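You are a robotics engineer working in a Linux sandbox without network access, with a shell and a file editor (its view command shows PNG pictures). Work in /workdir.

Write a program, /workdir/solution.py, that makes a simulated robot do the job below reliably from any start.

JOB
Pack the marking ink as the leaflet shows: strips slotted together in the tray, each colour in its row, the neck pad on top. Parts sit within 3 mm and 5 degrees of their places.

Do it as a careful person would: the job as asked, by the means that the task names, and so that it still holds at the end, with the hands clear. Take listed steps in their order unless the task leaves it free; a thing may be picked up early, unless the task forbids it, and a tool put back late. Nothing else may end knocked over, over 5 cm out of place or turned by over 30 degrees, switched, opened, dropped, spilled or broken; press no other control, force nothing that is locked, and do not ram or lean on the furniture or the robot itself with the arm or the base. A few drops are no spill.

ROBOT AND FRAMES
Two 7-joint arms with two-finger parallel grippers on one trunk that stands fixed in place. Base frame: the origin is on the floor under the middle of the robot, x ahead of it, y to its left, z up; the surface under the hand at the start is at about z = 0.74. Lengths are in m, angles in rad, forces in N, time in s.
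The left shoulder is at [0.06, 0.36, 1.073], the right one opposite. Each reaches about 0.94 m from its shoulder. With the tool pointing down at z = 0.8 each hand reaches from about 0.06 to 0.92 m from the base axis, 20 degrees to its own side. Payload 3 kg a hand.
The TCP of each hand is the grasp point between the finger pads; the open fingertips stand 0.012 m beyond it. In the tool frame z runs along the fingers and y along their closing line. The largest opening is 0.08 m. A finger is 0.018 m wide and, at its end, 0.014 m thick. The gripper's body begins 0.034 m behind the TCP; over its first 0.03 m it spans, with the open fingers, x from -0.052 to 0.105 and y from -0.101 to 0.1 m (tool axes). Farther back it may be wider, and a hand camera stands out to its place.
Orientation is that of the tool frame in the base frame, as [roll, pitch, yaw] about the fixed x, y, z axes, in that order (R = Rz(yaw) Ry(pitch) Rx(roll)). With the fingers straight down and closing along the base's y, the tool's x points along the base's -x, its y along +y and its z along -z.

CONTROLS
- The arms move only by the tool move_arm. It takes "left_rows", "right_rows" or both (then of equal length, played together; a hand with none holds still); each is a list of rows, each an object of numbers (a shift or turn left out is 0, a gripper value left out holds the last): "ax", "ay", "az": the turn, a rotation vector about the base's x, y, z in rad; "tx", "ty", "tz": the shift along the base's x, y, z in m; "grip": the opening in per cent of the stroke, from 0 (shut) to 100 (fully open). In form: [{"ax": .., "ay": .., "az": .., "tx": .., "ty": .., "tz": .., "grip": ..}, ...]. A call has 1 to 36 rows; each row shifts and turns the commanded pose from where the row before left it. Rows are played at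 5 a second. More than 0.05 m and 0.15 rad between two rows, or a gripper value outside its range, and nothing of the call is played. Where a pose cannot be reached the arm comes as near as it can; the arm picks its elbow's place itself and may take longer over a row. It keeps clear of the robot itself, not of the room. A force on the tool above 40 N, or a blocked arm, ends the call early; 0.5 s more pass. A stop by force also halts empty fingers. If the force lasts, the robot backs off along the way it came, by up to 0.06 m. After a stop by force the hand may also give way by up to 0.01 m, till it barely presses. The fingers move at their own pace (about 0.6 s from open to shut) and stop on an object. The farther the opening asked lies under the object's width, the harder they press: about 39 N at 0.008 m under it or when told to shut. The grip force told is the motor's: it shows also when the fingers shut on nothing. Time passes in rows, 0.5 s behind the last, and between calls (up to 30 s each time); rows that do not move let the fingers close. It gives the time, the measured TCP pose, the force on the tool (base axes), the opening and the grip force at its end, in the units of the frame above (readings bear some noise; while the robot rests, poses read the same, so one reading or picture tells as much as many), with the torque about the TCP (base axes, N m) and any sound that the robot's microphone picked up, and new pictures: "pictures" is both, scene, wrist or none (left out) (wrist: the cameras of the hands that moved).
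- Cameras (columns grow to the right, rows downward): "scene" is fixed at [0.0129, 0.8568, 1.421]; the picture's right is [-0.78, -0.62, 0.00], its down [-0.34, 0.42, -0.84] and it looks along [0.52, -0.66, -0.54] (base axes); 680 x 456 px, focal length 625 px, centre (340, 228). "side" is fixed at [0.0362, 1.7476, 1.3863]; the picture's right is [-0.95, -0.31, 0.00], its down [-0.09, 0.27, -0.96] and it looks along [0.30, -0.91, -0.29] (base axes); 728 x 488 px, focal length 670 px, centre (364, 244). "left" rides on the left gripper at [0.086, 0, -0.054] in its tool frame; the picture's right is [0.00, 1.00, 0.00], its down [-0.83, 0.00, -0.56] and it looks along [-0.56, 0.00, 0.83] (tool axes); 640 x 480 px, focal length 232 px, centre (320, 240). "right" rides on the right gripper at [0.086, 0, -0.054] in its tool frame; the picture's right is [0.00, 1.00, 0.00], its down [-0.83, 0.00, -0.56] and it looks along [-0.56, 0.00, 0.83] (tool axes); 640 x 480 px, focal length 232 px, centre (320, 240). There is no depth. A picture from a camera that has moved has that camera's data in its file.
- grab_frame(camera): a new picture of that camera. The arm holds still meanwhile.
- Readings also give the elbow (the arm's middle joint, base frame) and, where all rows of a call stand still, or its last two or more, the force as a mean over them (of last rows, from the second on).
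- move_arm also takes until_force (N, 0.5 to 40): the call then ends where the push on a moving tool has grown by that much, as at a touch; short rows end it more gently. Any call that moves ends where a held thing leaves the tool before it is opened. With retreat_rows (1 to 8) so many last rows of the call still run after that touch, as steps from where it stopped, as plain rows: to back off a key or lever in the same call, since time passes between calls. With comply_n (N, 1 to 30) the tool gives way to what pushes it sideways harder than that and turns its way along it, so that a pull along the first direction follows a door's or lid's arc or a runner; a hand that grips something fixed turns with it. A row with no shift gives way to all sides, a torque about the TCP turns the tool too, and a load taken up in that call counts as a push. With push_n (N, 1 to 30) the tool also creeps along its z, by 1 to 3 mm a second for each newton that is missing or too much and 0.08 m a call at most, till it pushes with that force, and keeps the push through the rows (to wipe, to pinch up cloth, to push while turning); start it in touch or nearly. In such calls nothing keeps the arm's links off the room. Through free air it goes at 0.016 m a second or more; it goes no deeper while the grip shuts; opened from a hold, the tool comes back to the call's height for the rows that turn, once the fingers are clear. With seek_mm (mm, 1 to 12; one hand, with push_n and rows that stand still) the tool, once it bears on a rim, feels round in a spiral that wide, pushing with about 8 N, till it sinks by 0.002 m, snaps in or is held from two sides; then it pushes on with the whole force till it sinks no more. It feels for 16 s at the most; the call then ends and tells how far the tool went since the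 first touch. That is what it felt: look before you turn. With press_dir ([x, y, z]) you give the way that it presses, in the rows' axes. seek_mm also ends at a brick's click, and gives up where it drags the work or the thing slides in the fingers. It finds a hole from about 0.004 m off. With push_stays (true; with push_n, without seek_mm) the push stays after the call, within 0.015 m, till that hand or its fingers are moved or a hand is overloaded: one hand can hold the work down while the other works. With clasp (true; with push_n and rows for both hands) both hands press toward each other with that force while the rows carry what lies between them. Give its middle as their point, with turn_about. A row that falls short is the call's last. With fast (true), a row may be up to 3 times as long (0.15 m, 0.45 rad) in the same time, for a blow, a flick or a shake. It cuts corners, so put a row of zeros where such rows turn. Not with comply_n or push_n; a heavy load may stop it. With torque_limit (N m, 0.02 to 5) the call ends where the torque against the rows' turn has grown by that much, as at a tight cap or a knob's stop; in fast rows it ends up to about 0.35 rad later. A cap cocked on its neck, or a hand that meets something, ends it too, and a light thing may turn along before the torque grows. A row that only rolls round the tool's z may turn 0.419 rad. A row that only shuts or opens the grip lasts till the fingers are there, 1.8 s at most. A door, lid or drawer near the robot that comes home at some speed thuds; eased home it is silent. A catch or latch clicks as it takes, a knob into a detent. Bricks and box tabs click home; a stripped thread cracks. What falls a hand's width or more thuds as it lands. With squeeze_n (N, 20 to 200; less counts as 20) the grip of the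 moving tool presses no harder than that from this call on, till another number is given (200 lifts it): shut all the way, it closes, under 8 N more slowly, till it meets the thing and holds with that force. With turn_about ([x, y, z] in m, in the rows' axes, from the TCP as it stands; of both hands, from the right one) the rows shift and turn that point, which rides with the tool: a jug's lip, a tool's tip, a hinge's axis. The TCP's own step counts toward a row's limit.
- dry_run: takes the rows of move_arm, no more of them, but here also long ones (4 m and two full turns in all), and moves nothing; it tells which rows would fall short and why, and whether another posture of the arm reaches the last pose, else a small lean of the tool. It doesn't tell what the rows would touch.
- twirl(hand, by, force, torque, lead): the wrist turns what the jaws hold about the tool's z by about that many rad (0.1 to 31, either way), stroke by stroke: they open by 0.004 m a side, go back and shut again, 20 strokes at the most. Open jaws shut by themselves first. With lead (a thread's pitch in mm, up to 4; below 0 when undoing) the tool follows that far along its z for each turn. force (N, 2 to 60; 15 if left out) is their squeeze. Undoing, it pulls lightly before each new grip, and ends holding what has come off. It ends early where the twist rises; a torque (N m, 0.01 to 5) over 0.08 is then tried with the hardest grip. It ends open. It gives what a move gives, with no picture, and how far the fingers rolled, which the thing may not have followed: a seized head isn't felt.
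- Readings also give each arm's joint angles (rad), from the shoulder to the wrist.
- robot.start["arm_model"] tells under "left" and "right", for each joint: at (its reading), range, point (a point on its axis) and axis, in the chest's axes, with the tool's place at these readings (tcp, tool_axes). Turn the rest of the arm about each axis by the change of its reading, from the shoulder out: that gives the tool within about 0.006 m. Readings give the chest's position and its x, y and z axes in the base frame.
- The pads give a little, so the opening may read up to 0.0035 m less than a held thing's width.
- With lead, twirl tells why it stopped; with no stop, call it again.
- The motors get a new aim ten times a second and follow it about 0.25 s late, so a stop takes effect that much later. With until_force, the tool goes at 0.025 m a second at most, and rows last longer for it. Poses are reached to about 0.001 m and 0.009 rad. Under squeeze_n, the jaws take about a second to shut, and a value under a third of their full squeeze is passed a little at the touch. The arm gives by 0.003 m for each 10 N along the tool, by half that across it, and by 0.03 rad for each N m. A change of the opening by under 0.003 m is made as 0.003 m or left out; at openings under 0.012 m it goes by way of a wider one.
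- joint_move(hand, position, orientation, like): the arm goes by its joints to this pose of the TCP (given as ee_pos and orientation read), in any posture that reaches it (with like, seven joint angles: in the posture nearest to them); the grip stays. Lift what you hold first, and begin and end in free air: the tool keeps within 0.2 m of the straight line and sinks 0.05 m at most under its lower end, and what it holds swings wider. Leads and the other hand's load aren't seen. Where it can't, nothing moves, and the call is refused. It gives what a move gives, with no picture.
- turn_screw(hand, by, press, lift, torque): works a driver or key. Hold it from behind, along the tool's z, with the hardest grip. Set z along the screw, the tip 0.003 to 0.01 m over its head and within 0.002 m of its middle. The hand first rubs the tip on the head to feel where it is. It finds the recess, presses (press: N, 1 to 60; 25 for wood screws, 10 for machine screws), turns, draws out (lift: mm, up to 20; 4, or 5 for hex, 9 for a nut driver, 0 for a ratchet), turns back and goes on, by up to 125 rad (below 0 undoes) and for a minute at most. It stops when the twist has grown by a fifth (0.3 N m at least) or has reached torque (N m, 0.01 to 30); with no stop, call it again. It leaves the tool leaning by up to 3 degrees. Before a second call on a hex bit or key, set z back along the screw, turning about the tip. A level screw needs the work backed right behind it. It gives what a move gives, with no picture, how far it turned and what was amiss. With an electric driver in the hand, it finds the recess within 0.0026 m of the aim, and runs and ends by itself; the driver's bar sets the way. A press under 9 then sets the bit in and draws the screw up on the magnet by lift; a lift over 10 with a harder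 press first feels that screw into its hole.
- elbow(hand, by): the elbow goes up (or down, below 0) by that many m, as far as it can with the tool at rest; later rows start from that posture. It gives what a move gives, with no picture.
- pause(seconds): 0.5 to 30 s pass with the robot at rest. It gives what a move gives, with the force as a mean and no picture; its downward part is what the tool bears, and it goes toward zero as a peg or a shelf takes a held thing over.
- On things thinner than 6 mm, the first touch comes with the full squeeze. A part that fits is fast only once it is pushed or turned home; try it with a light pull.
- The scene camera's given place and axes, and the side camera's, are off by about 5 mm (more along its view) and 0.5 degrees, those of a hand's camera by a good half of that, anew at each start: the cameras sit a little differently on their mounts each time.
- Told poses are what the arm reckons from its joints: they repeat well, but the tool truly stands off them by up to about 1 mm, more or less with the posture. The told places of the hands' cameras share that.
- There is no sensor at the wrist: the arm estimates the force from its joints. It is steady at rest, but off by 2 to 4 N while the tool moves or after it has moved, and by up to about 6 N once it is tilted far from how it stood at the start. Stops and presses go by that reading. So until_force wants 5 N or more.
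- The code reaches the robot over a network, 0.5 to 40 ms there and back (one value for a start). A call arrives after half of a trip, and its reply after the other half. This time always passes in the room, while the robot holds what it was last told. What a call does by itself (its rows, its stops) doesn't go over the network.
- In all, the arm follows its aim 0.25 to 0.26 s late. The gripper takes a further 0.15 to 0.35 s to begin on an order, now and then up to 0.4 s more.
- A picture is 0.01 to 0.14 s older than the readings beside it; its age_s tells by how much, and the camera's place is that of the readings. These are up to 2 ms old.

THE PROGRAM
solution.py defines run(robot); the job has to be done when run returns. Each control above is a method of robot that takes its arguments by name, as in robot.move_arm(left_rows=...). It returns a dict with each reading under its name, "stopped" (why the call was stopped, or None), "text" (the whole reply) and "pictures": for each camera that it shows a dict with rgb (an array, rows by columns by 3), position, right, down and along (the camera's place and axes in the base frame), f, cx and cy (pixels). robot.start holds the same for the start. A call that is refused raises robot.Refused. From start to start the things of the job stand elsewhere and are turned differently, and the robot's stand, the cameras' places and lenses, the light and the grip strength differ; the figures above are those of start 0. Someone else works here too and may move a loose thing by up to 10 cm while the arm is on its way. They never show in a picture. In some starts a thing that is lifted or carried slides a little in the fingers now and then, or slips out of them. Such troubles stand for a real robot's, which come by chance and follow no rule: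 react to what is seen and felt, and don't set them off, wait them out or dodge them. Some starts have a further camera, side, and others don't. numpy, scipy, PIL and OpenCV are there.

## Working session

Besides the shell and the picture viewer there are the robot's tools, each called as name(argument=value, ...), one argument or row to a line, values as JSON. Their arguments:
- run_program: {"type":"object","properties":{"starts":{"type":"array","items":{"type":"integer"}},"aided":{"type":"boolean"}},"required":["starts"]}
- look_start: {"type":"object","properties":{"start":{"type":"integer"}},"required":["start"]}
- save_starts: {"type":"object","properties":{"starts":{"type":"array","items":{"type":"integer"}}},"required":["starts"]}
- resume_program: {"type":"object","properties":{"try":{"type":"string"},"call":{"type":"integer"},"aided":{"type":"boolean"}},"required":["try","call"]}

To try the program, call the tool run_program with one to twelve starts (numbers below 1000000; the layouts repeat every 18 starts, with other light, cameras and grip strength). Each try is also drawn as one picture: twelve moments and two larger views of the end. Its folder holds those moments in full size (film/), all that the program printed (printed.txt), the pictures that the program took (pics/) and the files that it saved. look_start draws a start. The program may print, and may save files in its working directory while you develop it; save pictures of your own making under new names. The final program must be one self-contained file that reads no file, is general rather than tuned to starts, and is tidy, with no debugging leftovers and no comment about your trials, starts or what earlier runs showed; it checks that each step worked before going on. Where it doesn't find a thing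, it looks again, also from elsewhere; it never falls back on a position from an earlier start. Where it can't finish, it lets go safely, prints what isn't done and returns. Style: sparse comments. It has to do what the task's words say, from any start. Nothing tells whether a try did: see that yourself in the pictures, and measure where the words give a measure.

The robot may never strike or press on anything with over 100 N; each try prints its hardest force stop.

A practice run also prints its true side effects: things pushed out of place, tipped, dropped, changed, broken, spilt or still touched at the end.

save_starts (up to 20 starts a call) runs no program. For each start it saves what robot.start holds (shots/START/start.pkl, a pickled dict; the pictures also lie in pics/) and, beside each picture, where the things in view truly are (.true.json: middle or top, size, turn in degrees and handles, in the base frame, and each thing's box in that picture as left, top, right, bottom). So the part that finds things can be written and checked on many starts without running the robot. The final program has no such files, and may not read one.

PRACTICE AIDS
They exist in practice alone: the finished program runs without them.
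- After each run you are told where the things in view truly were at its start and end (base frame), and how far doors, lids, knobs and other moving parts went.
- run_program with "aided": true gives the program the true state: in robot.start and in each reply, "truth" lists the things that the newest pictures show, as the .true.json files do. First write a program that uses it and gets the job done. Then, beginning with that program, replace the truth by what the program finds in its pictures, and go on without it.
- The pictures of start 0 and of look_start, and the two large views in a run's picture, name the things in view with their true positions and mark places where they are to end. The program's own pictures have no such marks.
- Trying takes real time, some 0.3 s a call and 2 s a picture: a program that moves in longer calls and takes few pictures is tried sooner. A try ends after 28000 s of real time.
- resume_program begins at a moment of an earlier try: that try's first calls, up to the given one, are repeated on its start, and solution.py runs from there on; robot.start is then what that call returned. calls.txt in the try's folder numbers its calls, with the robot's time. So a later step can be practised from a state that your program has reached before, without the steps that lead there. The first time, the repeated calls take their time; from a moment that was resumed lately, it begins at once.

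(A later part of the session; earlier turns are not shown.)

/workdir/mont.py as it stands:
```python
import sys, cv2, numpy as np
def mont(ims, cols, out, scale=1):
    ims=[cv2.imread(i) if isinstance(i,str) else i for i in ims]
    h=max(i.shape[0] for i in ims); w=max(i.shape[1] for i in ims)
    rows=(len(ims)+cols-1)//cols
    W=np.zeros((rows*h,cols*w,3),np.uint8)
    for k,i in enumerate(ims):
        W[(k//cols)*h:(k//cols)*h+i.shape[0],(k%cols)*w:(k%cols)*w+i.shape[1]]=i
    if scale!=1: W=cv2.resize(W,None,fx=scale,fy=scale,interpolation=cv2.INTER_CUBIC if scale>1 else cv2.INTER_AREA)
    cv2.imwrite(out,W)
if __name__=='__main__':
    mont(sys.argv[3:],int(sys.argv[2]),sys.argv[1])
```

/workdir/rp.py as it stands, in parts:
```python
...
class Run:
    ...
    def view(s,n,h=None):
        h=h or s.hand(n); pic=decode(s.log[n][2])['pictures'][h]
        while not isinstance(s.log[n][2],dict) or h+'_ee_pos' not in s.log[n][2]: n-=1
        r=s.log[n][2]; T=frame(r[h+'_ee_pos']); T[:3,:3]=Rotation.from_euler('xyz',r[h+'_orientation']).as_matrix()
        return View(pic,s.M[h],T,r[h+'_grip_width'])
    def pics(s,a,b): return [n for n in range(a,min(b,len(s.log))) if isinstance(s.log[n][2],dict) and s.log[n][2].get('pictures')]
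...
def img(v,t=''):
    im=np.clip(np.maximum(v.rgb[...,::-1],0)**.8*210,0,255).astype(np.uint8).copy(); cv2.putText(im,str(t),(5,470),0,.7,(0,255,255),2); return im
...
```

```bash
cd /workdir && sed -n 1,270p src/f_job.py
```

```text
# ---------------------------------------------------------------- the job

CARRY = TABLE + .114
LOOKOUTS = (
    {"left": (((.50, .40, 1.06), 0, -.3), ((.64, .14, 1.06), 0, -.2)),
     "right": (((.47, -.28, 1.06), 0, -.3), ((.68, -.16, 1.06), 0, -.2))},
    {"left": (((.66, .46, 1.06), -1.2, -.2), ((.42, .12, 1.06), -1.2, -.3)),
     "right": (((.42, -.10, 1.06), 1.2, -.3), ((.70, -.40, 1.06), 1.0, -.1))},
)
MEETING = (.46, 0, 1.02)
SETBACKS = 14
Plan = collections.namedtuple("Plan", "hand thing grasp pick index put")


def carried(T, thing, grasp):
    """The tool pose over T at which the thing, held by this grasp, clears all others."""
    return moved(T, dz=max(CARRY - apply(T @ inverse(grasp.T), thing.hull)[:, 2].min(), .03))


def best_poses(hand, thing, T, grasp, opening, points):
    """Tool poses that hold the thing at T by this grasp, each with its cost, cheapest first."""
    found, rise = [], carried(T @ grasp.T, thing, grasp)[2, 3] - (T @ grasp.T)[2, 3]
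    points = points[np.linalg.norm(points - T[:3, 3], axis=1) < .42]
    for variant in thing.variants(T):
        pose = variant @ grasp.T
        cost = max(hand.strain(pose), hand.strain(moved(pose, dz=rise)))
        if cost < np.inf and (gap := clearance(pose, opening, points)) > .0015:
            found.append((cost + 1.5 * ramp(gap, .012, .0015), pose))
    return sorted(found, key=lambda option: option[0])


class Job:
    def __init__(self, robot):
        self.hands = [Hand(robot, name) for name in ("left", "right")]
        self.bench = Bench()
        self.active, self.rounds, self.mishap = self.hands[0], 0, None

    def other(self, hand):
        return self.hands[hand is self.hands[0]]

    # ---- moving about

    def route(self, hand, start, goal, thing=None, grasp=None):
        """Goals that lead from start to goal within reach and clear of all things, or None."""
        points = np.vstack([self.bench.obstacles(thing), self.other(hand).bulk])
        tree = cKDTree(points) if thing else None

        def passable(T):
            if thing and tree.query(apply(T @ inverse(grasp.T), thing.bulk))[0].min() < .01:
                return False
            return .17 < hand.stretch(T) < .714 and clearance(T, .04, points) > .006

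        middle = (hand.coordinates(start) + hand.coordinates(goal)) / 2
        inward = -np.array([np.cos(hand.bearing(middle)), np.sin(hand.bearing(middle))])
        detours = [[]] + [[tool(middle[:3] + (*inward * pull, rise), *middle[3:])] for pull, rise in (
            (.07, 0), (0, .05), (.15, .03), (-.1, 0), (.08, .09), (.25, .08), (.1, .15))]
        for via in detours:
            goals = via + [goal]
            path = [T for A, B in zip([start] + via, goals) for T in hand.between(A, B, .025, .15)]
            if all(map(passable, path[1:-1])):
                return goals
        return None

    def can_go(self, hand, goal, *further):
        way = self.route(hand, hand.aim, goal, hand.load, hand.grasp)
        return bool(way) and hand.reaches(way + list(further))

    def move(self, hand, goal, **options):
        self.active, way = hand, self.route(hand, hand.aim, goal, hand.load, hand.grasp)
        if not way:
            raise Trouble("there is no clear way")
        return hand.go(*way, **options)

    def park(self, hand):
        if apart(hand.aim, hand.rest) > .01:
            self.move(hand, hand.rest)

    def make_way(self, hand):
        self.park(self.other(hand))
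        self.active = hand

    def travel(self, hand, goal, **options):
        self.make_way(hand)
        return self.move(hand, goal, **options)

    # ---- looking

    def look_from(self, hand, T):
        return hand.unmasked(self.travel(hand, T, opening=None if hand.load else .08, look=True))

    def look_round(self):
        self.rounds += 1
        return [self.look_from(hand, tool(*spot)) for hand in sorted(self.hands, key=lambda h: h is not self.active)
                for spot in LOOKOUTS[(self.rounds - 1) % 2][hand.name]]

    def nearest(self, xy):
        return min(self.hands, key=lambda hand: np.linalg.norm(hand.shoulder[:2] - xy))

    def look_closely(self, xy, hand):
        """Views of one spot with the wrist turned this way and that."""
        bearing, points, views = hand.bearing(xy), self.bench.obstacles(), []
        inward = -np.array([np.cos(bearing), np.sin(bearing)])
        for turn, height, lean in ((1.4, .26, 0), (.7, .2, 0), (0, .21, -.25), (-.7, .2, 0), (-1.6, .26, 0)):
            poses = (tool((*(xy + inward * pull), TABLE + height + .04 * bool(hand.load)), bearing + hand.side * turn, lean)
                     for pull in np.r_[.02:.5:.01, 0:-.2:-.01])
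            T = next((T for T in poses if .25 < hand.stretch(T) < .69 and clearance(T, .08, points) > .029), None)
            if T is not None:
                views.append(self.look_from(hand, T))
        return views

    def look_about(self, xy):
        """Views of one spot from above and aslant from all sides."""
        hand, points = self.nearest(xy), self.bench.obstacles()
        views = self.look_closely(xy, hand)
        for x, y, z in lathe([(.18, TABLE + .21)], 6):
            poses = [tool((xy[0] + x, xy[1] + y, z), np.arctan2(y, x) + turn) for turn in (-1.8, 1.8)]
            T = min(poses, key=hand.strain)
            if hand.strain(T) < 1.2 and clearance(T, .08, points) > .029 and self.can_go(hand, T):
                views.append(self.look_from(hand, T))
        return views

    def survey(self):
        """Find all things anew, looking closer and from elsewhere for as long as something is amiss."""
        bench, views = self.bench, self.look_round()
        if bench.take_stock(views) and not bench.strays:
            return
        spot = bench.strays[0].middle[:2] if bench.strays else self.mishap
        views += self.look_about(spot)
        if not bench.take_stock(views):
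            views += self.look_round() + self.look_about(bench.tray.xy)
            if not bench.take_stock(views):
                raise Trouble("not all parts can be found")
        for stray in bench.strays:
            if np.linalg.norm(stray.middle[:2] - spot) > .12 and not bench.take_stock(
                    views + self.look_about(stray.middle[:2])):
                raise Trouble("not all parts can be found")

    def calibrate(self, hand):
        """Learn the seat of the hand's camera from views of the tray."""
        tray = self.bench.tray
        views, hand.mount.T, hand.mount.swell = self.look_closely(tray.xy, hand), np.eye(4), 0.0
        match = fit(tray, views, tray.T, (.05, .05, .001, 0, 0, .5), reaches=(16, 12, 8, 5, 3, 2, 2, 2), mount=hand.mount)
        if match.share < .7 or match.clash > .05:
            hand.mount.T, hand.mount.swell = np.eye(4), 0.0
            raise Trouble("the views of the tray disagree")
        tray.T = flat(*match.T[:2, 3], TABLE, heading(match.T))
        return views

    def prepare(self):
        self.bench = bench = Bench()
        views = self.look_round()
        for thing in (bench.tray, bench.leaflet):
            thing.T = next(iter(search(thing, views, count=1)), None)
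            if thing.T is None:
                raise Trouble(f"the {thing.name} is not in sight")
        for hand in sorted(self.hands, key=lambda h: h is not self.active):
            views += self.calibrate(hand)
        if not bench.take_stock(views) and not bench.take_stock(views := self.look_round() + self.look_round()):
            raise Trouble("not all parts can be found")
        bench.lay_out(bench.read_leaflet(views))

    # ---- planning

    def put_poses(self, hand, thing, T, grasp, points):
        if grasp.use != "pack" and (grasp.use == "lift" or self.bench.tray.covers(T[:3, 3])):
            return []
        return best_poses(hand, thing, T, grasp, grasp.narrow, points)[:2]

    def plans(self, things, targets):
        """Ways to take one of the things and set it down at one of the targets (None: only to take it),
        the cheapest first."""
        options = []
        around = [self.bench.obstacles(thing) for thing in things]
        everything = around[0] if len(things) == 1 else self.bench.obstacles()
        for grasp, hand in itertools.product(things[0].grasps, self.hands):
            if len(options) >= 8 and grasp.cost > sorted(cost for cost, _ in options)[7]:
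                continue
            starts = [(*start, thing) for thing, points in zip(things, around)
                      for start in best_poses(hand, thing, thing.T, grasp, grasp.wide, points)[:2]]
            ends = [(0, None, None)] if targets is None else [
                (*end, index) for index, T in enumerate(targets if starts else ())
                for end in self.put_poses(hand, things[0], T, grasp, everything)]
            options += [(grasp.cost + a + b + .2 * (hand is not self.active), Plan(hand, thing, grasp, pick, index, put))
                        for (a, pick, thing), (b, put, index) in itertools.product(starts, ends)]
        return [plan for _, plan in sorted(options, key=lambda option: option[0])]

    def choose(self, things, targets=None):
        for plan in self.plans(things, targets)[:12]:
            hand, thing, grasp, pick, _, put = plan
            self.make_way(hand)
            over = carried(pick, thing, grasp)
            onward = [] if put is None else self.route(hand, over, carried(put, thing, grasp), thing, grasp)
            if onward is not None and self.can_go(hand, over, pick, over, *onward, *[put][:len(onward)]):
                return plan
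        return None

    def can_take(self, thing, points):
        return any(best_poses(hand, thing, thing.T, grasp, grasp.wide, points)
                   for grasp in thing.grasps for hand in self.hands)

    def rests(self, thing, targets=()):
        """Poses at which the thing can be put down, such that a hand can bring it on to the targets."""
        bench = self.bench
        spots = bench.rack.vacant if isinstance(thing, Strip) else bench.free_spots(.035 if thing.tint in INKS else .13, thing)
        return list(itertools.islice((T for T in spots[:24] if not targets or self.plans([thing.at(T)], targets)), 6))

    def meetings(self, giver, targets):
        """Grasps for the other hand, each with a pose in the air at which to pass it the load. They are those
        that serve for a target, or else those that leave room for the giver to take it back by one that does."""
        thing, taker, points = giver.load, self.other(giver), self.bench.obstacles()
        turns = thing.variants(np.eye(4))[::len(thing.turns) // 8 or 1]

        def grasps(hand=None):
            return [grasp._replace(T=turn @ grasp.T) for grasp in thing.grasps if grasp.use != "lift" and (
                not hand or any(self.put_poses(hand, thing, T, grasp, points) for T in targets)) for turn in turns]

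        options = [grasp for grasp in grasps(taker) if room_for(giver.grasp, grasp)]
        if not options:
            last = grasps(giver)
            options = [grasp for grasp in grasps() if room_for(giver.grasp, grasp)
                       and (not last or any(room_for(grasp, other) for other in last))]
        found = []
        for grasp in sorted(options, key=lambda grasp: grasp.cost)[:32]:
            A, B = giver.grasp.T, grasp.T
            axes = [5 * (backed(A, .2) - backed(B, .2))[:3, 3], (A + B)[:3, 2]]
            facing = Rotation.align_vectors([(0, giver.side, 0), (0, 0, -1)], axes)[0].as_rotvec()
            poses = [frame(MEETING, turn) @ frame(turn=facing) @ frame(-(A + B)[:3, 3] / 2)
                     for turn in grid((0, -.3, .3), (0, -.3), (0, -.5, .5, -1, 1))]
            costs = [grasp.cost + giver.strain(T @ A) + taker.strain(T @ B) + 2 * abs(((T @ A) - (T @ B))[0, 2])
                     for T in poses]
            found.append((min(costs), grasp, poses[np.argmin(costs)]))
        return [(grasp, T) for cost, grasp, T in sorted(found, key=lambda option: option[0]) if cost < np.inf]

    # ---- handling

    def pick(self, plan):
        bench, (hand, thing, grasp, pose) = self.bench, plan[:4]
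        seen = bench.rack if thing in bench.rack.strips else thing
        link = inverse(seen.T) @ pose
        bench.refresh(seen, self.travel(hand, carried(pose, thing, grasp), opening=grasp.wide, look=True), .01)
        pose = seen.T @ link
        hand.go(backed(pose, .03))
        deeper = .008 if grasp.use == "lift" else 0
        if hand.feel(backed(pose, -deeper), look=True) > deeper + .002:
            raise Trouble(f"something is in the way at the {thing.name}")
        bench.refresh(copy.copy(seen), hand.view(), .006)
        hand.seize(thing, grasp, pose)
        bench.held = thing
        bench.remove(thing)
        hand.go(carried(hand.aim, thing, hand.grasp))

    def hand_over(self, giver, targets):
        thing, taker = giver.load, self.other(giver)
        for grasp, T in self.meetings(giver, targets)[:10]:
            self.make_way(giver)
            if self.can_go(giver, T @ giver.grasp.T):
                views, pose = [self.move(giver, T @ giver.grasp.T, look=True)], T @ grasp.T
                if self.can_go(taker, backed(pose, .06), pose):
                    break
        else:
            raise Trouble(f"the {thing.name} can't be passed to the other hand")
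        for side in (-.07, .07):
            lookout = pose @ frame((0, side, -.07))
            if clearance(lookout, .08, giver.bulk) > .012 and self.can_go(taker, lookout):
                views.append(self.move(taker, lookout, opening=.08, look=True))
        opening = grasp.wide + .008
        views.append(self.move(taker, backed(pose, .06), opening=opening, look=True))
        model = copy.copy(thing)
        if thing.tint == "card":
            model.astray = True
```

```bash
cd /workdir && sed -n 270,520p src/f_job.py; cat src/z_debug.py
```

```text
            model.astray = True
        match = fit(model, views, T, (.005, .002, .005, .1, .15, .05), giver.T, (24, 16, 10, 6, 3, 2, 2))
        if not (giver.holding and match.good):
            raise Trouble(f"the {thing.name} does not show in the fingers")
        pose = match.T @ grasp.T
        taker.go(backed(pose, .03))
        if taker.feel(pose) > .002:
            raise Trouble(f"something is in the way at the {thing.name}")
        taker.seize(thing, grasp, pose)
        self.active, giver.load = giver, None
        giver.grip(min(giver.grasp.wide + .008, .08))
        giver.go(backed(giver.aim, .06))
        self.make_way(taker)

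    def check_grasp(self, hand, view):
        """Measure how the load now sits in the fingers."""
        thing, T = hand.load, view.tool @ inverse(hand.grasp.T)
        if not hand.holding:
            raise Trouble(f"the {thing.name} has left the hand")
        if isinstance(thing, Strip):
            view = view.behind([apply(other.T, other.bulk) for other in self.bench.things()])
            match = fit(thing, [view], T, (.002, .001, 0, 0, 0, .005), view.tool, (20, 10, 5, 3))
            T = T @ frame(((inverse(T) @ match.T)[0, 3], 0, 0))
        elif isinstance(thing, Pad):
            match = fit(thing, [view], T, (.003, .002, .002, .01, .02, .01), view.tool)
            T = match.T if match.good else T
        hand.grasp = hand.grasp._replace(T=inverse(T) @ view.tool)

    def viewpoint(self, hand, T):
        """From where to look at the load and its place: a little aside, where the load would hide too much."""
        over = carried(T @ hand.grasp.T, hand.load, hand.grasp)
        aside = {Pad: -.06 * T[:3, 0], Strip: .045 * over[:3, 0] * (1, 1, 0)}.get(type(hand.load), np.zeros(3))
        for part in (1, .6, .3):
            there = moved(over, *aside * part)
            if hand.stretch(there) < .711 and clearance(there, .04, self.bench.obstacles()) > .01:
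                return there
        return over

    def put(self, hand, T, anchor=None):
        """Carry the load to the pose T, which moves with the anchor; let it down, let go and look."""
        bench, thing = self.bench, hand.load
        if thing.tint == "card":
            thing.astray = False
        view = self.travel(hand, self.viewpoint(hand, T), look=True)
        self.check_grasp(hand, view)
        if anchor:
            at = inverse(anchor.T) @ T
            bench.refresh(anchor, hand.unmasked(view), .01)
            T = anchor.T @ at
        pose = T @ hand.grasp.T
        over = carried(pose, thing, hand.grasp)
        via = [over] if apart(over, hand.aim) > .006 else []
        hand.go(*via, moved(pose, dz=thing.entry + .008))
        if hand.feel(moved(pose, dz=-.003)) > .012:
            raise Trouble(f"the {thing.name} does not go down to its place")
        hand.grip(hand.grasp.narrow)
        hand.load, bench.held, thing.T = None, None, T
        return hand.go(over, look=True)

    def bring(self, targets):
        """Pass the load between the hands till one can set it down at a target, the first ones preferred.
        Gives that hand, the target's index and the load's pose there."""
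        for _ in range(4):
            hand = next(hand for hand in self.hands if hand.load)
            thing, grasp = hand.load, hand.grasp
            self.make_way(hand)
            for index, T in enumerate(targets):
                for _, pose in self.put_poses(hand, thing, T, grasp, self.bench.obstacles()):
                    if self.can_go(hand, carried(pose, thing, grasp), pose):
                        return hand, index, pose @ inverse(grasp.T)
            self.hand_over(hand, targets)
        raise Trouble(f"the {thing.name} can't be set down")

    def set_down(self, hand, T):
        thing = hand.load
        self.put(hand, T, self.bench.rack if isinstance(thing, Strip) else None)
        self.bench.rest(thing)

    def seated(self, hand, place, thing, view):
        bench = self.bench
        if thing is bench.pad:
            views = self.look_closely(bench.tray.xy, hand)
            base = fit(bench.tray, [v.behind([apply(thing.T, thing.bulk)]) for v in views], bench.tray.T)
            top = fit(thing, views, thing.T, reaches=(8, 5, 3, 2, 2))
            if not (base.good and top.good):
                raise Trouble("the neck pad does not show on the tray")
            bench.tray.T, thing.T = base.T, top.T
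            return apart(top.T, base.T @ place.at) < .002
        bench.refresh(bench.tray, view, .015)
        T = bench.tray.T @ place.at
        return shows_strip(view, thing, T) if isinstance(thing, Strip) else shows_cap([view], thing, T)

    def step(self, places):
        """Bring one part to one of these places, or a step nearer to that; tells whether it is packed."""
        bench = self.bench
        first = [thing for thing in bench.strays if thing.tint == "card" or thing.middle[2] > TABLE + .025]
        things = first[:1] or [thing for thing in bench.loose if thing.name == places[0].name]
        targets = [bench.tray.T @ place.at for place in places if place.name == things[0].name]
        if plan := self.choose(things, targets):
            self.pick(plan)
            hand, index, T = plan.hand, plan.index, plan.put @ inverse(plan.grasp.T)
        elif plan := self.choose(things):
            rests = self.rests(plan.thing, targets)
            self.pick(plan)
            hand, index, T = self.bring(targets + rests)
        else:
            self.make_room(things[0])
            return False
        if index >= len(targets):
            self.set_down(hand, T)
            return False
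        view = self.put(hand, T, bench.tray)
        if not self.seated(hand, places[index], plan.thing, view):
            raise Trouble(f"the {plan.thing.name} does not sit right")
        places[index].part = plan.thing
        return True

    # ---- things that no hand can take where they are

    def make_room(self, thing):
        """Move a bottle out of the way, or else drag the thing to where it can be taken."""
        bench = self.bench
        near = sorted((other for other in bench.scattered if other is not thing and apart(other.T, thing.T) < .24),
                      key=lambda other: np.linalg.norm(other.middle - thing.middle))
        blockers = (other for k, other in enumerate(near) if self.can_take(thing, bench.obstacles(thing, *near[:k + 1])))
        blocker = next(blockers, None)
        if not blocker and thing.astray and thing is not bench.pad and self.drag(thing):
            return self.survey()
        away = [T for T in bench.free_spots(.035) if np.linalg.norm(T[:3, 3] - thing.middle) > .2]
        for other, T in itertools.product(([blocker] if blocker else []) + near[:3], away[:20]):
            if plan := self.choose([other], [T]):
                self.pick(plan)
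                return self.set_down(plan.hand, plan.put @ inverse(plan.grasp.T))
        raise Trouble(f"no hand can take the {thing.name}")

    def drag(self, thing):
        """Press on a fallen thing with the shut fingers and draw it to where it can be taken."""
        points = self.bench.obstacles(thing)
        up, height, spots, ways = thing.lying()
        level = Rotation.align_vectors([(0, 0, 1)], [up])[0].as_rotvec()
        T = frame((*thing.middle[:2], TABLE + height), level) @ frame(-thing.middle) @ thing.T
        spread = apply(T, thing.bulk)
        props = cKDTree(spread[:, :2]).query(points[:, :2])[0] < .015
        others = cKDTree(points[~props & (points[:, 2] < TABLE + .08), :2])
        for length, way in itertools.product(np.arange(.06, .28, .03), ways):
            way = length * way
            swept = np.vstack([spread + part * way for part in np.linspace(0, 1, 16)])
            if (others.query(swept[:, :2])[0].min() < .008 or not self.bench.on_worktop(spread + way).all()
                    or not all(self.can_take(thing.at(moved(T, *part * way)), points) for part in (.8, 1))):
                continue
            spots = sorted(spots, key=lambda spot: spot[2] - .3 * (spot @ way) / length)
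            for spot, lean, hand, yaw in itertools.product(spots, (0, -.4), self.hands, np.radians(np.arange(0, 360, 30))):
                start = backed(tool(spot + up * height, yaw, lean), .012 - .009 * lean)
                end = moved(start, *way[:2], TABLE + height - spot[2])
                path = [moved(start, dz=CARRY - spot[2]), start, end, moved(end, dz=CARRY - TABLE)]
                if max(map(hand.strain, path)) < 1.5 and all(
                        clearance(pose, 0, points) > .002 for pose in hand.between(start, end, .015) + [start]):
                    self.make_way(hand)
                    if self.can_go(hand, *path):
                        self.move(hand, path[0], opening=0)
                        hand.wipe(start, way)
                        hand.go(moved(hand.aim, dz=path[3][2, 3] - hand.aim[2, 3]))
                        return True
        return False

    # ---- setbacks

    def withdraw(self):
        """Draw the working hand back and up, with its load if it still has it."""
        bench, hand = self.bench, self.active
        self.mishap = hand.T[:2, 3]
        for each in self.hands:
            each.load = each.load if each.holding else None
        bench.held = self.hands[0].load or self.hands[1].load
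        if hand.load:
            rise = carried(hand.aim, hand.load, hand.grasp)[2, 3] - hand.aim[2, 3]
        else:
            if hand.reply[hand.name + "_grip_force"] > 5:
                hand.grip(min(hand.opening + .013, .08))
            if clearance(hand.aim, hand.opening, np.vstack([bench.obstacles(), self.other(hand).bulk])) < .02:
                hand.go(backed(hand.aim, .03))
            rise = CARRY + .088 - hand.aim[2, 3]
        if rise > .031:
            hand.go(moved(hand.aim, dz=rise))

    def put_back(self):
        if self.bench.held:
            hand, _, T = self.bring(self.rests(self.bench.held))
            self.set_down(hand, T)

    def work(self):
        setbacks, lost = 0, False
        while True:
            try:
                if lost:
                    self.withdraw()
                if not self.bench.stages:
                    self.prepare()
                elif lost:
                    self.survey()
                    self.put_back()
                lost = False
                stage = next((stage for stage in self.bench.stages if not all(place.part for place in stage)), None)
                if not stage:
                    return
                setbacks = 0 if self.step([place for place in stage if not place.part]) else setbacks + 1
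                if setbacks > SETBACKS:
                    raise Trouble(f"the {stage[0].name} can't be brought to its place")
            except Trouble:
                setbacks, lost = setbacks + 2, True
                if setbacks > SETBACKS:
                    raise

    def finish(self):
        """Leave with empty hands, whatever came before."""
        for action in (self.withdraw, self.put_back, self.lower_load, *(lambda h=h: self.park(h) for h in self.hands)):
            try:
                action()
            except Trouble as trouble:
                print("While clearing the hands:", trouble)

    def lower_load(self):
        for hand in self.hands:
            if hand.load:
                over = hand.aim
                hand.feel(moved(over, dz=TABLE - apply(over @ inverse(hand.grasp.T), hand.load.bulk)[:, 2].min()))
                hand.grip(hand.grasp.wide)
                hand.load = self.bench.held = None
                hand.go(over)


def run(robot):
    job = Job(robot)
    try:
        job.work()
    except Trouble as trouble:
        left = collections.Counter(PARTS) - collections.Counter(part.name for part in job.bench.packed)
        print(f"Stopped, since {trouble}. Not packed:", ", ".join(f"{count} x {name}" for name, count in left.items()))
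    job.finish()


# ==== development only ====
import pickle as _pickle, traceback as _tb, time as _time
_TXT = [None]
def _say(*a):
    print(*a, file=_TXT[0], flush=True)
def _p(T):
    return 'None' if T is None else '(%.4f,%.4f,%.4f,%.1f)' % (*T[:3, 3], np.degrees(heading(T)))
class _Rec:
    def __init__(s, robot):
        s.robot, s.start, s.Refused = robot, robot.start, robot.Refused
        s.f = open('log.pkl', 'wb'); s.n = 0; s.clock = 0; s.truth = robot.start.get('truth')
        s.dump('start', {}, robot.start)
    def dump(s, name, kw, r):
        if isinstance(r, dict):
            r = dict(r)
            if r.get('pictures'):
                r['pictures'] = {k: {**p, 'rgb': cv2.imencode('.png', np.asarray(p['rgb']), [cv2.IMWRITE_PNG_COMPRESSION, 1])[1]} for k, p in r['pictures'].items()}
        _pickle.dump((name, kw, r), s.f); s.f.flush()
    def __getattr__(s, name):
        def call(**kw):
            s.n += 1
            try:
                r = getattr(s.robot, name)(**kw)
            except s.Refused as e:
                s.dump(name, kw, str(e)); _say('   refused', name, str(e)[:200]); raise
            s.dump(name, kw, r); s.clock = r.get('clock', s.clock); s.truth = r.get('truth') or s.truth
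            if name == 'dry_run' and 'every row is in reach' not in r['text']: _say('   dry:', r['text'][:200])
            if r.get('stopped') and "row's line" not in r['stopped']: _say('   stop:', s.n, s.clock, r['stopped'][:100])
            for w in ('thud', 'click', 'crack'):
                if w in r.get('text', ''): _say('   sound', s.n, w)
            return r
        return call
def _wrap(cls, name, show):
    f = getattr(cls, name)
    def g(self, *a, **k):
        try:
            r = f(self, *a, **k)
        except Trouble as e:
            if not getattr(e, 'told', 0): _say('!! TROUBLE', _R[0].n, _R[0].clock, name, e); e.told = 1
            raise
        t = show(self, r, *a, **k)
        if t: _say('%d %.0fs %s %s' % (_R[0].n, _R[0].clock, name, t))
        return r
    setattr(cls, name, g)
_R = [None]
def _m(m): return 'none' if not m else 's%.2f c%.2f h%d' % (m.share, m.clash, m.hits)
def _v(x): return '[' + ' '.join('%.1f' % (1000 * a) for a in x) + ']'
def _held(job, hand):
    tr = [t for t in _R[0].truth or [] if t['name'].split()[0] == hand.load.name.split()[0]]
    T = hand.T @ inverse(hand.grasp.T); c = apply(T, [0, 0, .048 if 'bottle' in hand.load.name else .033])
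    t = min(tr, key=lambda t: np.linalg.norm(t['centre'] - c), default=None)
    return '' if not t or np.linalg.norm(t['centre'] - c) > .05 else ' true %s tilt %s' % (_v((t['centre'] - c) @ hand.T[:3, :3]), t['tilt'])
_LAST = [None, None]
_fit = fit
def fit(thing, views, T, *a, **k):
    _LAST[0] = _fit(thing, views, T, *a, **k); _LAST[1] = T
    return _LAST[0]
def _b(b): return '%s%.3f,%.3f' % (b.name[:3], *b.middle[:2]) + ('' if not b.astray else '!z%.3f,t%.0f,h%.0f' % (b.middle[2], np.degrees(np.arccos(b.T[2, 2])), np.degrees(np.arctan2(b.T[1, 2], b.T[0, 2]))))
_wrap(Bench, 'locate', lambda s, r, thing, views, *a: '%s %s %s' % (thing.name, _p(thing.T), _m(r)))
_refresh = Bench.refresh
def _refresh2(s, thing, view, within):
    try: _refresh(s, thing, view, within)
    finally: _say('%d %.0fs refresh %s %s %s d%.1f' % (_R[0].n, _R[0].clock, thing.name, _p(_LAST[0].T), _m(_LAST[0]), 1000 * apart(_LAST[0].T, _LAST[1])))
Bench.refresh = _refresh2
_wrap(Job, 'calibrate', lambda s, r, hand: '%s %s %.2f' % (hand.name, _v(twist(hand.mount.T)), hand.mount.swell))
_wrap(Bench, 'take_stock', lambda s, r, v: '%s %s' % (r, ' '.join(map(_b, s.strays))))
_wrap(Bench, 'read_leaflet', lambda s, r, v: str(r))
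_wrap(Job, 'choose', lambda s, r, *a, **k: None if not r else '== %s %s grasp %.2f lean %.2f/%.2f roll %.2f pick %.3f put %.3f' % (r.hand.name, r.thing.name, r.grasp.cost / 2, r.hand.coordinates(r.pick)[4], r.hand.coordinates(r.pick if r.put is None else r.put)[4], r.hand.coordinates(r.pick)[5], r.hand.stretch(r.pick), 0 if r.put is None else r.hand.stretch(r.put)))
_wrap(Job, 'check_grasp', lambda s, r, hand, view: '%s %s %s' % (hand.load.name, _m(_LAST[0]), _v(twist(inverse(view.tool) @ _LAST[0].T @ inverse(_LAST[1]) @ view.tool))) + ' w%.1f' % (hand.opening * 1000) + _held(s, hand))
_wrap(Job, 'seated', lambda s, r, hand, place, thing, view: '%s %s' % (place.name, r) + (' %s %s' % (_v(twist(inverse(s.bench.tray.T) @ thing.like(thing.T, s.bench.tray.T))), _m(_LAST[0])) if thing is s.bench.pad else ''))
_wrap(Hand, 'feel', lambda s, r, *a, **k: '%.1f F%s' % (r * 1000, s.reply[s.name + '_contact_force']))
_wrap(Job, 'set_down', lambda s, r, hand, T: 'RELAY %s' % _p(T))
_wrap(Job, 'make_room', lambda s, r, thing: 'RELAY room for %s' % _b(thing))
_wrap(Job, 'hand_over', lambda s, r, giver, t: 'HANDOVER from %s %s moved %s cost %.1f' % (giver.name, _m(_LAST[0]), _v(twist(inverse(_LAST[1]) @ _LAST[0].T)), s.other(giver).grasp.cost) + _held(s, s.other(giver)))
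_wrap(Job, 'drag', lambda s, r, *a: 'SHOVE %s' % r)
_wrap(Job, 'survey', lambda s, r: 'odd: ' + str([(t['name'][:5], t['centre'], t['yaw'], t['tilt']) for t in _R[0].truth or [] if t['tilt'] > 2]) + ' seen ' + ' '.join(map(_b, s.bench.strays)))
for _n in ('step', 'prepare', 'withdraw', 'put_back'): _wrap(Job, _n, lambda *a, **k: None)
_run = run
def run(robot, out='dbg.txt', rec=_Rec):
    _TXT[0] = open(out, 'w'); _R[0] = rec(robot)
    try:
        _run(_R[0])
    except Exception:
        _say(_tb.format_exc()); raise
    _say('END', _R[0].n, _R[0].clock)

# forced drops for stress tests: _DROPS = {kind: chance}
_DROPS, _MAX = {}, 3
_RNG, _COUNT = [None], [0]
_put = Job.put
def _put2(job, hand, T, anchor=None):
    if _RNG[0] is None: _RNG[0] = np.random.default_rng(int(np.asarray(_R[0].start['pictures']['left']['rgb']).sum()))
    rng = _RNG[0]
    if _COUNT[0] < _MAX and rng.random() < _DROPS.get(hand.load.name.split()[1], 0) and not job.bench.strays and hand.aim[2, 3] < .99:
        _COUNT[0] += 1
        poses = [hand.aim]
        for goal in job.route(hand, hand.aim, job.viewpoint(hand, T), hand.load, hand.grasp): poses += hand.between(poses[-1], goal)
        rows = hand.rows(poses)[:33]; j = int(min(len(rows), 12) * rng.random() ** 1.3); rows[j]['grip'] = hand.grasp.width / .0008 + 25
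        _say('   sound FORCED DROP', _R[0].n, hand.load.name, j, len(rows))
        hand.send(rows[:j + 3]); hand.aim = hand.T
        raise Trouble('forced drop')
    return _put(job, hand, T, anchor)
Job.put = _put2
```

```bash
cd /workdir && sed -n '/FORCED DROP 100/,/^188/p' runs/015_start34/dbg.txt | cut -c1-170 | head -50; cat rp.py | head -60
```

```text
   sound FORCED DROP 100 short strip 9 10
!! TROUBLE 101 195.6 step forced drop
106 209s locate tray (0.6500,-0.0231,0.7400,-90.6) s0.62 c0.00 h409
106 209s locate leaflet (0.8125,0.0868,0.7400,-2.5) s0.81 c0.02 h101
106 209s locate strip rack (0.6742,0.3096,0.7400,-68.1) s0.66 c0.02 h475
106 209s locate neck pad (0.4825,0.0580,0.7400,92.1) s0.63 c0.02 h1037
106 209s take_stock False 
120 238s locate tray (0.6501,-0.0228,0.7400,-90.6) s0.82 c0.00 h2198
120 238s locate leaflet (0.8129,0.0871,0.7400,-3.2) s0.93 c0.01 h540
120 238s locate strip rack (0.6746,0.3096,0.7400,-68.1) s0.71 c0.02 h1455
120 238s locate neck pad (0.4821,0.0581,0.7400,92.1) s0.77 c0.01 h4395
120 238s take_stock True 
120 238s survey odd: [('short', [0.617, 0.024, 0.822], 0.0, 32)] seen 
121 238s choose == left short strip grasp 0.00 lean -0.00/-0.00 roll 0.00 pick 0.496 put 0.619
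122 245s refresh strip rack (0.6746,0.3084,0.7400,-68.2) s0.93 c0.01 h351 d1.3
124 248s feel 0.0 F[-0.2, -0.2, 1.2]
124 248s refresh strip rack (0.6747,0.3077,0.7400,-68.1) s0.83 c0.00 h409 d0.6
   sound FORCED DROP 126 short strip 1 10
!! TROUBLE 127 252.0 step forced drop
132 267s locate tray (0.6484,-0.0223,0.7400,-90.8) s0.70 c0.00 h247
132 267s locate leaflet (0.8147,0.0876,0.7400,-3.7) s0.87 c0.04 h135
132 267s locate strip rack (0.6754,0.3095,0.7400,-67.8) s0.61 c0.00 h317
132 267s locate neck pad (0.4802,0.0568,0.7400,92.3) s0.64 c0.02 h773
132 267s take_stock True sho0.591,0.235!z0.770,t107,h-142
150 298s locate tray (0.6508,-0.0232,0.7400,-90.7) s0.77 c0.00 h1391
150 298s locate leaflet (0.8140,0.0875,0.7400,-3.8) s0.92 c0.01 h875
150 298s locate strip rack (0.6748,0.3093,0.7400,-67.9) s0.58 c0.01 h2041
150 298s locate neck pad (0.4827,0.0577,0.7400,92.1) s0.82 c0.00 h4053
150 298s take_stock True sho0.591,0.234!z0.770,t105,h-142
150 298s survey odd: [('short', [0.617, 0.024, 0.822], 0.0, 32), ('short', [0.591, 0.235, 0.768], -57.0, 104)] seen sho0.591,0.234!z0.770,t105,h-142
151 298s choose == left short strip grasp 2.50 lean 0.29/0.29 roll 0.28 pick 0.437 put 0.000
152 312s refresh short strip (0.6158,0.2533,0.7787,123.2) s0.94 c0.00 h224 d0.9
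154 315s feel 0.0 F[-1.8, -0.2, -0.4]
154 315s refresh short strip (0.6155,0.2538,0.7787,123.2) s0.63 c0.07 h152 d0.7
166 333s feel 0.0 F[-0.9, 1.4, -1.7]
170 339s hand_over HANDOVER from left s0.72 c0.04 h441 moved [-2.8 -0.9 1.3 6.9 1.1 -0.8] cost 3.0 true [0.8 0.1 1.4] tilt 87
180 354s feel 0.0 F[0.4, -0.4, -2.5]
184 361s hand_over HANDOVER from right s0.82 c0.01 h479 moved [0.0 0.1 -0.4 2.8 -2.1 1.8] cost 0.0 true [0.3 0.1 0.5] tilt 61
186 365s check_grasp short strip s1.00 c0.00 h4 [0.2 -0.9 0.0 0.0 0.0 -1.5] w2.7 true [-0.2 0.5 1.3] tilt 0
186 365s refresh tray (0.6499,-0.0229,0.7400,-90.6) s0.96 c0.00 h245 d0.9
188 370s feel 17.4 F[0.6, -2.5, 2.3]
import pickle,cv2,numpy as np,re
from core import *
from mont import mont
from t10 import draw
def read(d):
    out=[]
    with open(f'runs/{d}/log.pkl','rb') as f:
        while True:
            try: out.append(pickle.load(f))
            except EOFError: break
    return out
def decode(r):
    if isinstance(r,dict) and r.get('pictures'):
        r=dict(r); r['pictures']={k:{**p,'rgb':cv2.imdecode(p['rgb'],1)} for k,p in r['pictures'].items()}
    return r
class Run:
    def __init__(s,d):
        s.d=d; s.log=read(d); s.txt=open(f'runs/{d}/dbg.txt').read(); s.M={'left':Mount(),'right':Mount()}
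        for h,v,sw in re.findall(r'calibrate (\w+) \[(.*)\] (\S+)',s.txt):
            x=np.array(list(map(float,v.split())))/1000; s.M[h].T=frame(x[:3],x[3:]); s.M[h].swell=float(sw)
    def hand(s,n):
        name,kw,r=s.log[n]; return kw.get('camera') or ('left' if 'left_rows' in kw else 'right')
    def view(s,n,h=None):
        h=h or s.hand(n); pic=decode(s.log[n][2])['pictures'][h]
        while not isinstance(s.log[n][2],dict) or h+'_ee_pos' not in s.log[n][2]: n-=1
        r=s.log[n][2]; T=frame(r[h+'_ee_pos']); T[:3,:3]=Rotation.from_euler('xyz',r[h+'_orientation']).as_matrix()
        return View(pic,s.M[h],T,r[h+'_grip_width'])
    def pics(s,a,b): return [n for n in range(a,min(b,len(s.log))) if isinstance(s.log[n][2],dict) and s.log[n][2].get('pictures')]
    def truth(s,n,name=''):
        while not (isinstance(s.log[n][2],dict) and s.log[n][2].get('truth')): n-=1
        return [t for t in s.log[n][2]['truth'] if name in t['name']]
def img(v,t=''):
    im=np.clip(np.maximum(v.rgb[...,::-1],0)**.8*210,0,255).astype(np.uint8).copy(); cv2.putText(im,str(t),(5,470),0,.7,(0,255,255),2); return im
if __name__=='__main__':
    import sys
    R=Run(sys.argv[1]); ns=R.pics(int(sys.argv[2]),int(sys.argv[3])+1)
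    mont([img(R.view(n),n) for n in ns],min(3,len(ns)),'v/a.png')
```

```bash
cd /workdir && python -c "
from rp import *
R=Run('015_start34'); print(R.pics(102,121))
ns=R.pics(102,121)[::2][:6]
mont([img(R.view(n),n) for n in ns],3,'v/a.png')
"; cat t34.py t33.py
```

```text
[102, 103, 105, 106, 108, 109, 110, 111, 112, 114, 116, 118, 120]
from t33 import *
import types
class Rob: start=None
def hands(R):
    rb=Rob(); rb.start=R.log[0][2]; return [Hand(rb,n) for n in('left','right')]
def known(R,a):
    b=Bench()
    for t in (b.tray,b.rack,b.pad,b.leaflet):
        x=re.search(r'locate %s \((.*?)\)'%t.name,R.txt).group(1).split(','); t.T=flat(*map(float,x[:3]),np.radians(float(x[3])))
    tr=R.truth(a,'strip'); b.rack.strips=[s for s in b.rack.strips if any(np.linalg.norm(apply(b.rack.T@s.slot,(0,0,.033))-t['centre'])<.008 for t in tr)]
    b.bottles=[Bottle('red',flat(*t['centre'][:2],TABLE)) for t in R.truth(0,'bottle') if 'ink' in t['name']]
    return b
if __name__=='__main__':
  out=[]
  for R,a,b,name in cases():
    V=[R.view(n) for n in R.pics(a,b)]; tr=R.truth(b-1,name); st=Strip(name[0]=='l'); st.astray=True
    before=[t['centre'] for t in R.truth(a-9,name)]
    me=max(tr,key=lambda t:min(np.linalg.norm(np.subtract(t['centre'],c)) for c in before))
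    P=[T for v in V for T in card_poses(st,v) if np.linalg.norm(apply(T,(0,0,.033))-me['centre'])<.025]
    M=[fit(st,V,T,(.02,)*3+(.2,)*3,frame(apply(T,(0,0,.033))),(12,8,5,3,2,2)) for T in P[:12]]
    if not M: continue
    st.T=max(M,key=lambda m:m.merit).T; B=known(R,b-1); pts=B.obstacles(); res=[]
    for h in hands(R):
        n=[sum(len(best_poses(h,st,st.T,g,g.wide,pts)) for g in st.grasps if lo<=g.cost<hi) for lo,hi in((0,2.99),(3,3.01),(5,9))]
        res.append(n)
    out.append((st.T,name,B))
    print(R.d[-2:],a,name[0],'normal tilt %.0f z %.3f'%(np.degrees(np.arccos(abs(st.T[2,1]))),me['centre'][2]),res)
  pickle.dump(out,open('strays.pkl','wb'))
from rp import *
import time,sys
def cases():
    yield Run('012_start12'),69,83,'short strip'
    for s in range(30,35):
        R=Run(f'013_start{s}')
        for l in R.txt.splitlines():
            if l.startswith('DROP'):
                a,b=map(int,l.split()[1:3]); yield R,a+1,b+1,' '.join(l.split()[3:5])
def slots(strip,views,T):
    own,uv,nn=[],[],[]; hit=tot=0
    for v in views:
        own,uv,n=v.outline(strip,T); k=(abs(own[:,0])<strip.half-.01)&(abs(own[:,2]-.033)<.028)
        if k.sum(): o,_=v.edges(strip,uv[k],n[k],2); hit+=np.sum(abs(o)<1.3); tot+=k.sum()
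    return hit/max(tot,1),hit
if __name__=='__main__':
  for R,a,b,name in cases():
    V=[R.view(n) for n in R.pics(a,b)]; tr=R.truth(b-1,name); st=Strip(name[0]=='l'); st.astray=True
    before=[t['centre'] for t in R.truth(a-9,name)]
    me=max(tr,key=lambda t:min(np.linalg.norm(np.subtract(t['centre'],c)) for c in before))
    t0=time.time(); P=[]
    for v in V:
        for T in card_poses(st,v):
            if all(np.abs(apply(T,st.face)-apply(U,st.face)).max()>.008 for Q in P for U in st.variants(Q)): P.append(T)
    M=[fit(st,V,T,(.02,)*3+(.2,)*3,frame(apply(T,(0,0,.033))),(12,8,5,3,2,2)) for T in P]
    M.sort(key=lambda m:-m.merit); out=[]; seen=[]
    for m in M:
        c=apply(m.T,(0,0,.033)); d=np.linalg.norm(c-me['centre']); k=min(np.linalg.norm(c-t['centre']) for t in tr)
        if any(np.linalg.norm(c-q)<.004 for q in seen): continue
        seen.append(c)
        if d<.01 or k>.005: out.append('%s%.0f s%.2f c%.2f h%d sl%.2f'%('*' if d<.01 else '',d*1000,m.share,m.clash,m.hits,slots(st,V,m.T)[0]))
    print(R.d[-2:],a,name[0],'t%d'%me['tilt'],len(P),'%.0fs'%(time.time()-t0),' | '.join(out[:3]))
```

View /workdir/v/a.png

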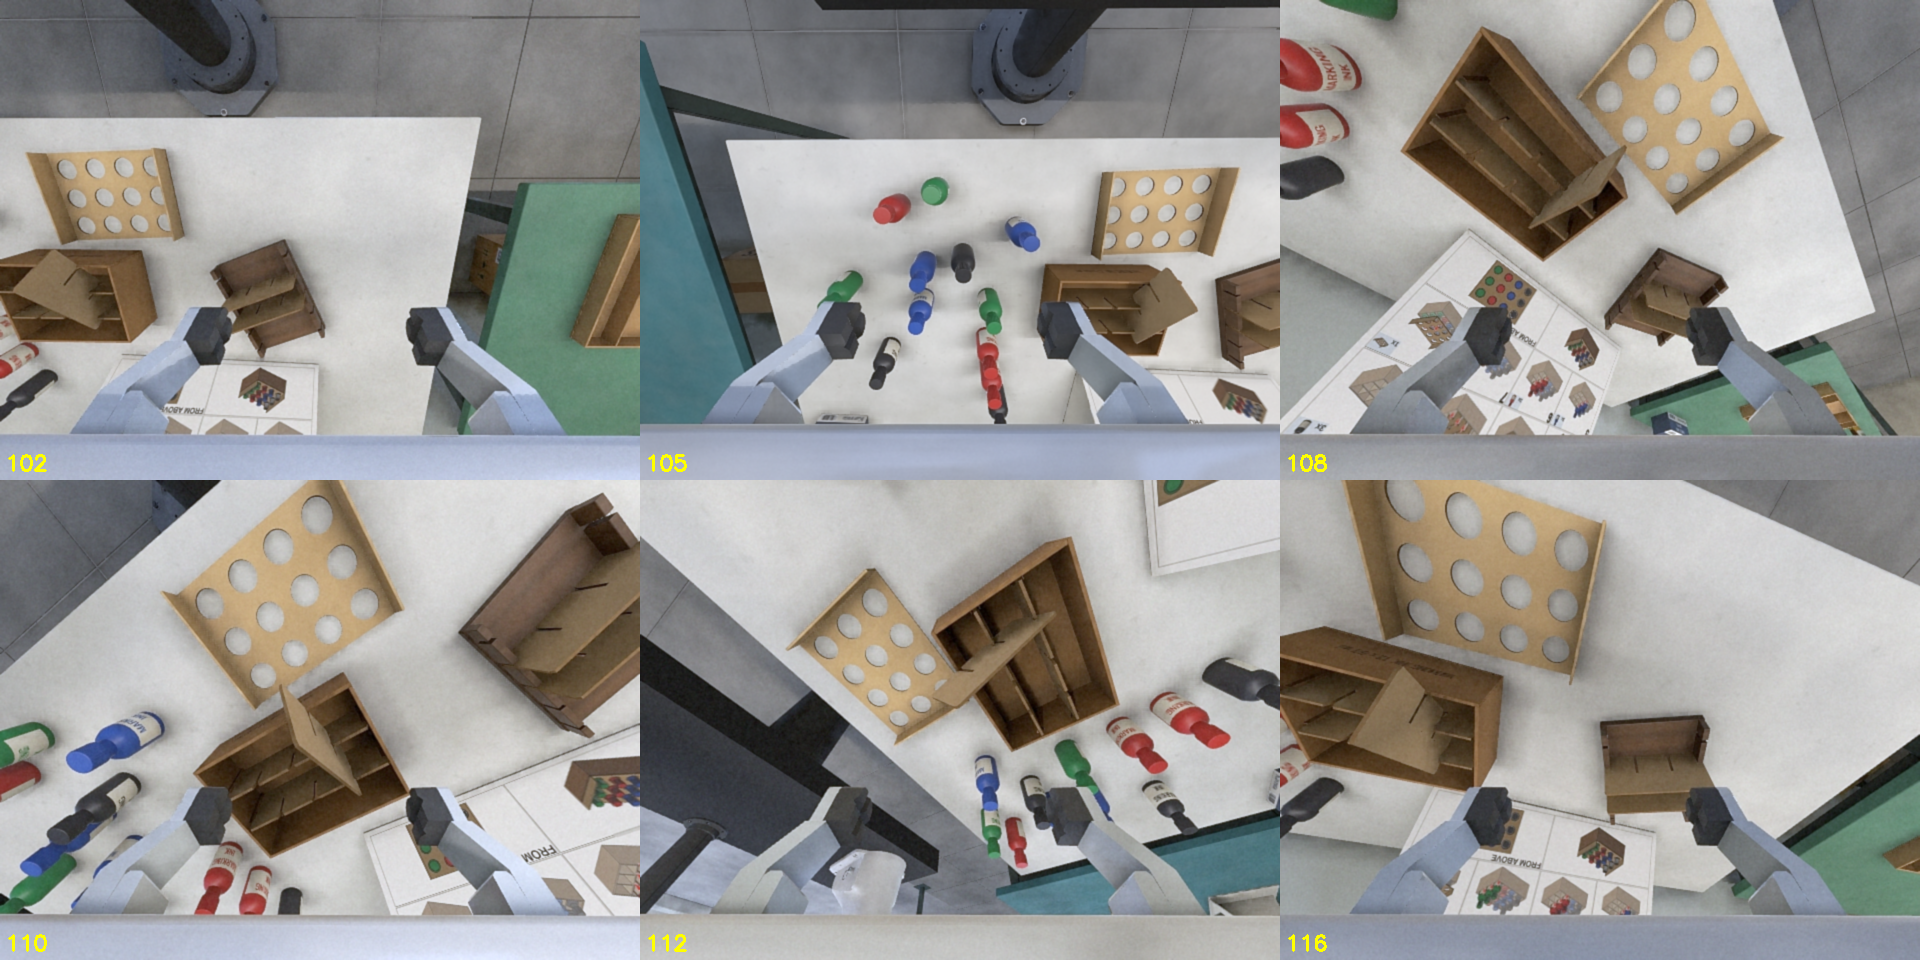

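```bash
cd /workdir && python -c "
from rp import *
R=Run('015_start30'); ns=R.pics(190,213); print(ns)
a=[img(R.view(n),n) for n in (ns[0],ns[6],ns[8])]
R=Run('015_start31'); ns=R.pics(155,190); print(ns)
a+=[img(R.view(n),n) for n in (ns[0],ns[6],ns[-8])]
mont(a,3,'v/a.png')
"; grep locate runs/015_start30/dbg.txt | tail -4;  sed -n '/FORCED DROP 23 /,/FORCED DROP 108/p' runs/015_start31/dbg.txt | grep -v locate| cut -c1-170
```

```text
[191, 192, 194, 195, 197, 198, 199, 200, 201, 203, 205, 207, 209, 211]
[155, 156, 158, 159, 161, 162, 163, 164, 165, 167, 169, 171, 172, 173, 175, 176, 178, 179, 180, 181, 182, 184, 186, 188]
351 874s locate tray (0.6460,0.1551,0.7400,-122.1) s0.72 c0.01 h1763
351 874s locate leaflet (0.8008,0.1759,0.7400,0.6) s0.63 c0.07 h551
351 874s locate strip rack (0.5964,0.4213,0.7400,-122.1) s0.62 c0.08 h2243
351 874s locate neck pad (0.4264,0.1623,0.7400,95.8) s0.68 c0.03 h3697
   sound FORCED DROP 23 long strip 1 6
!! TROUBLE 24 58.3 step forced drop
29 73s take_stock False 
43 102s take_stock False 
62 154s take_stock False 
!! TROUBLE 62 153.6 survey not all parts can be found
67 192s take_stock False 
84 227s take_stock False 
102 271s take_stock True 
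102 271s survey odd: [] seen 
103 271s choose == left long strip grasp 0.12 lean 0.12/0.12 roll -0.00 pick 0.599 put 0.632
104 283s refresh strip rack (0.6653,0.2743,0.7400,-83.5) s0.83 c0.02 h393 d0.6
106 286s feel 0.0 F[-1.3, -0.3, 0.1]
106 286s refresh strip rack (0.6655,0.2734,0.7400,-83.4) s0.72 c0.00 h294 d0.9
   sound FORCED DROP 108 long strip 0 6
```

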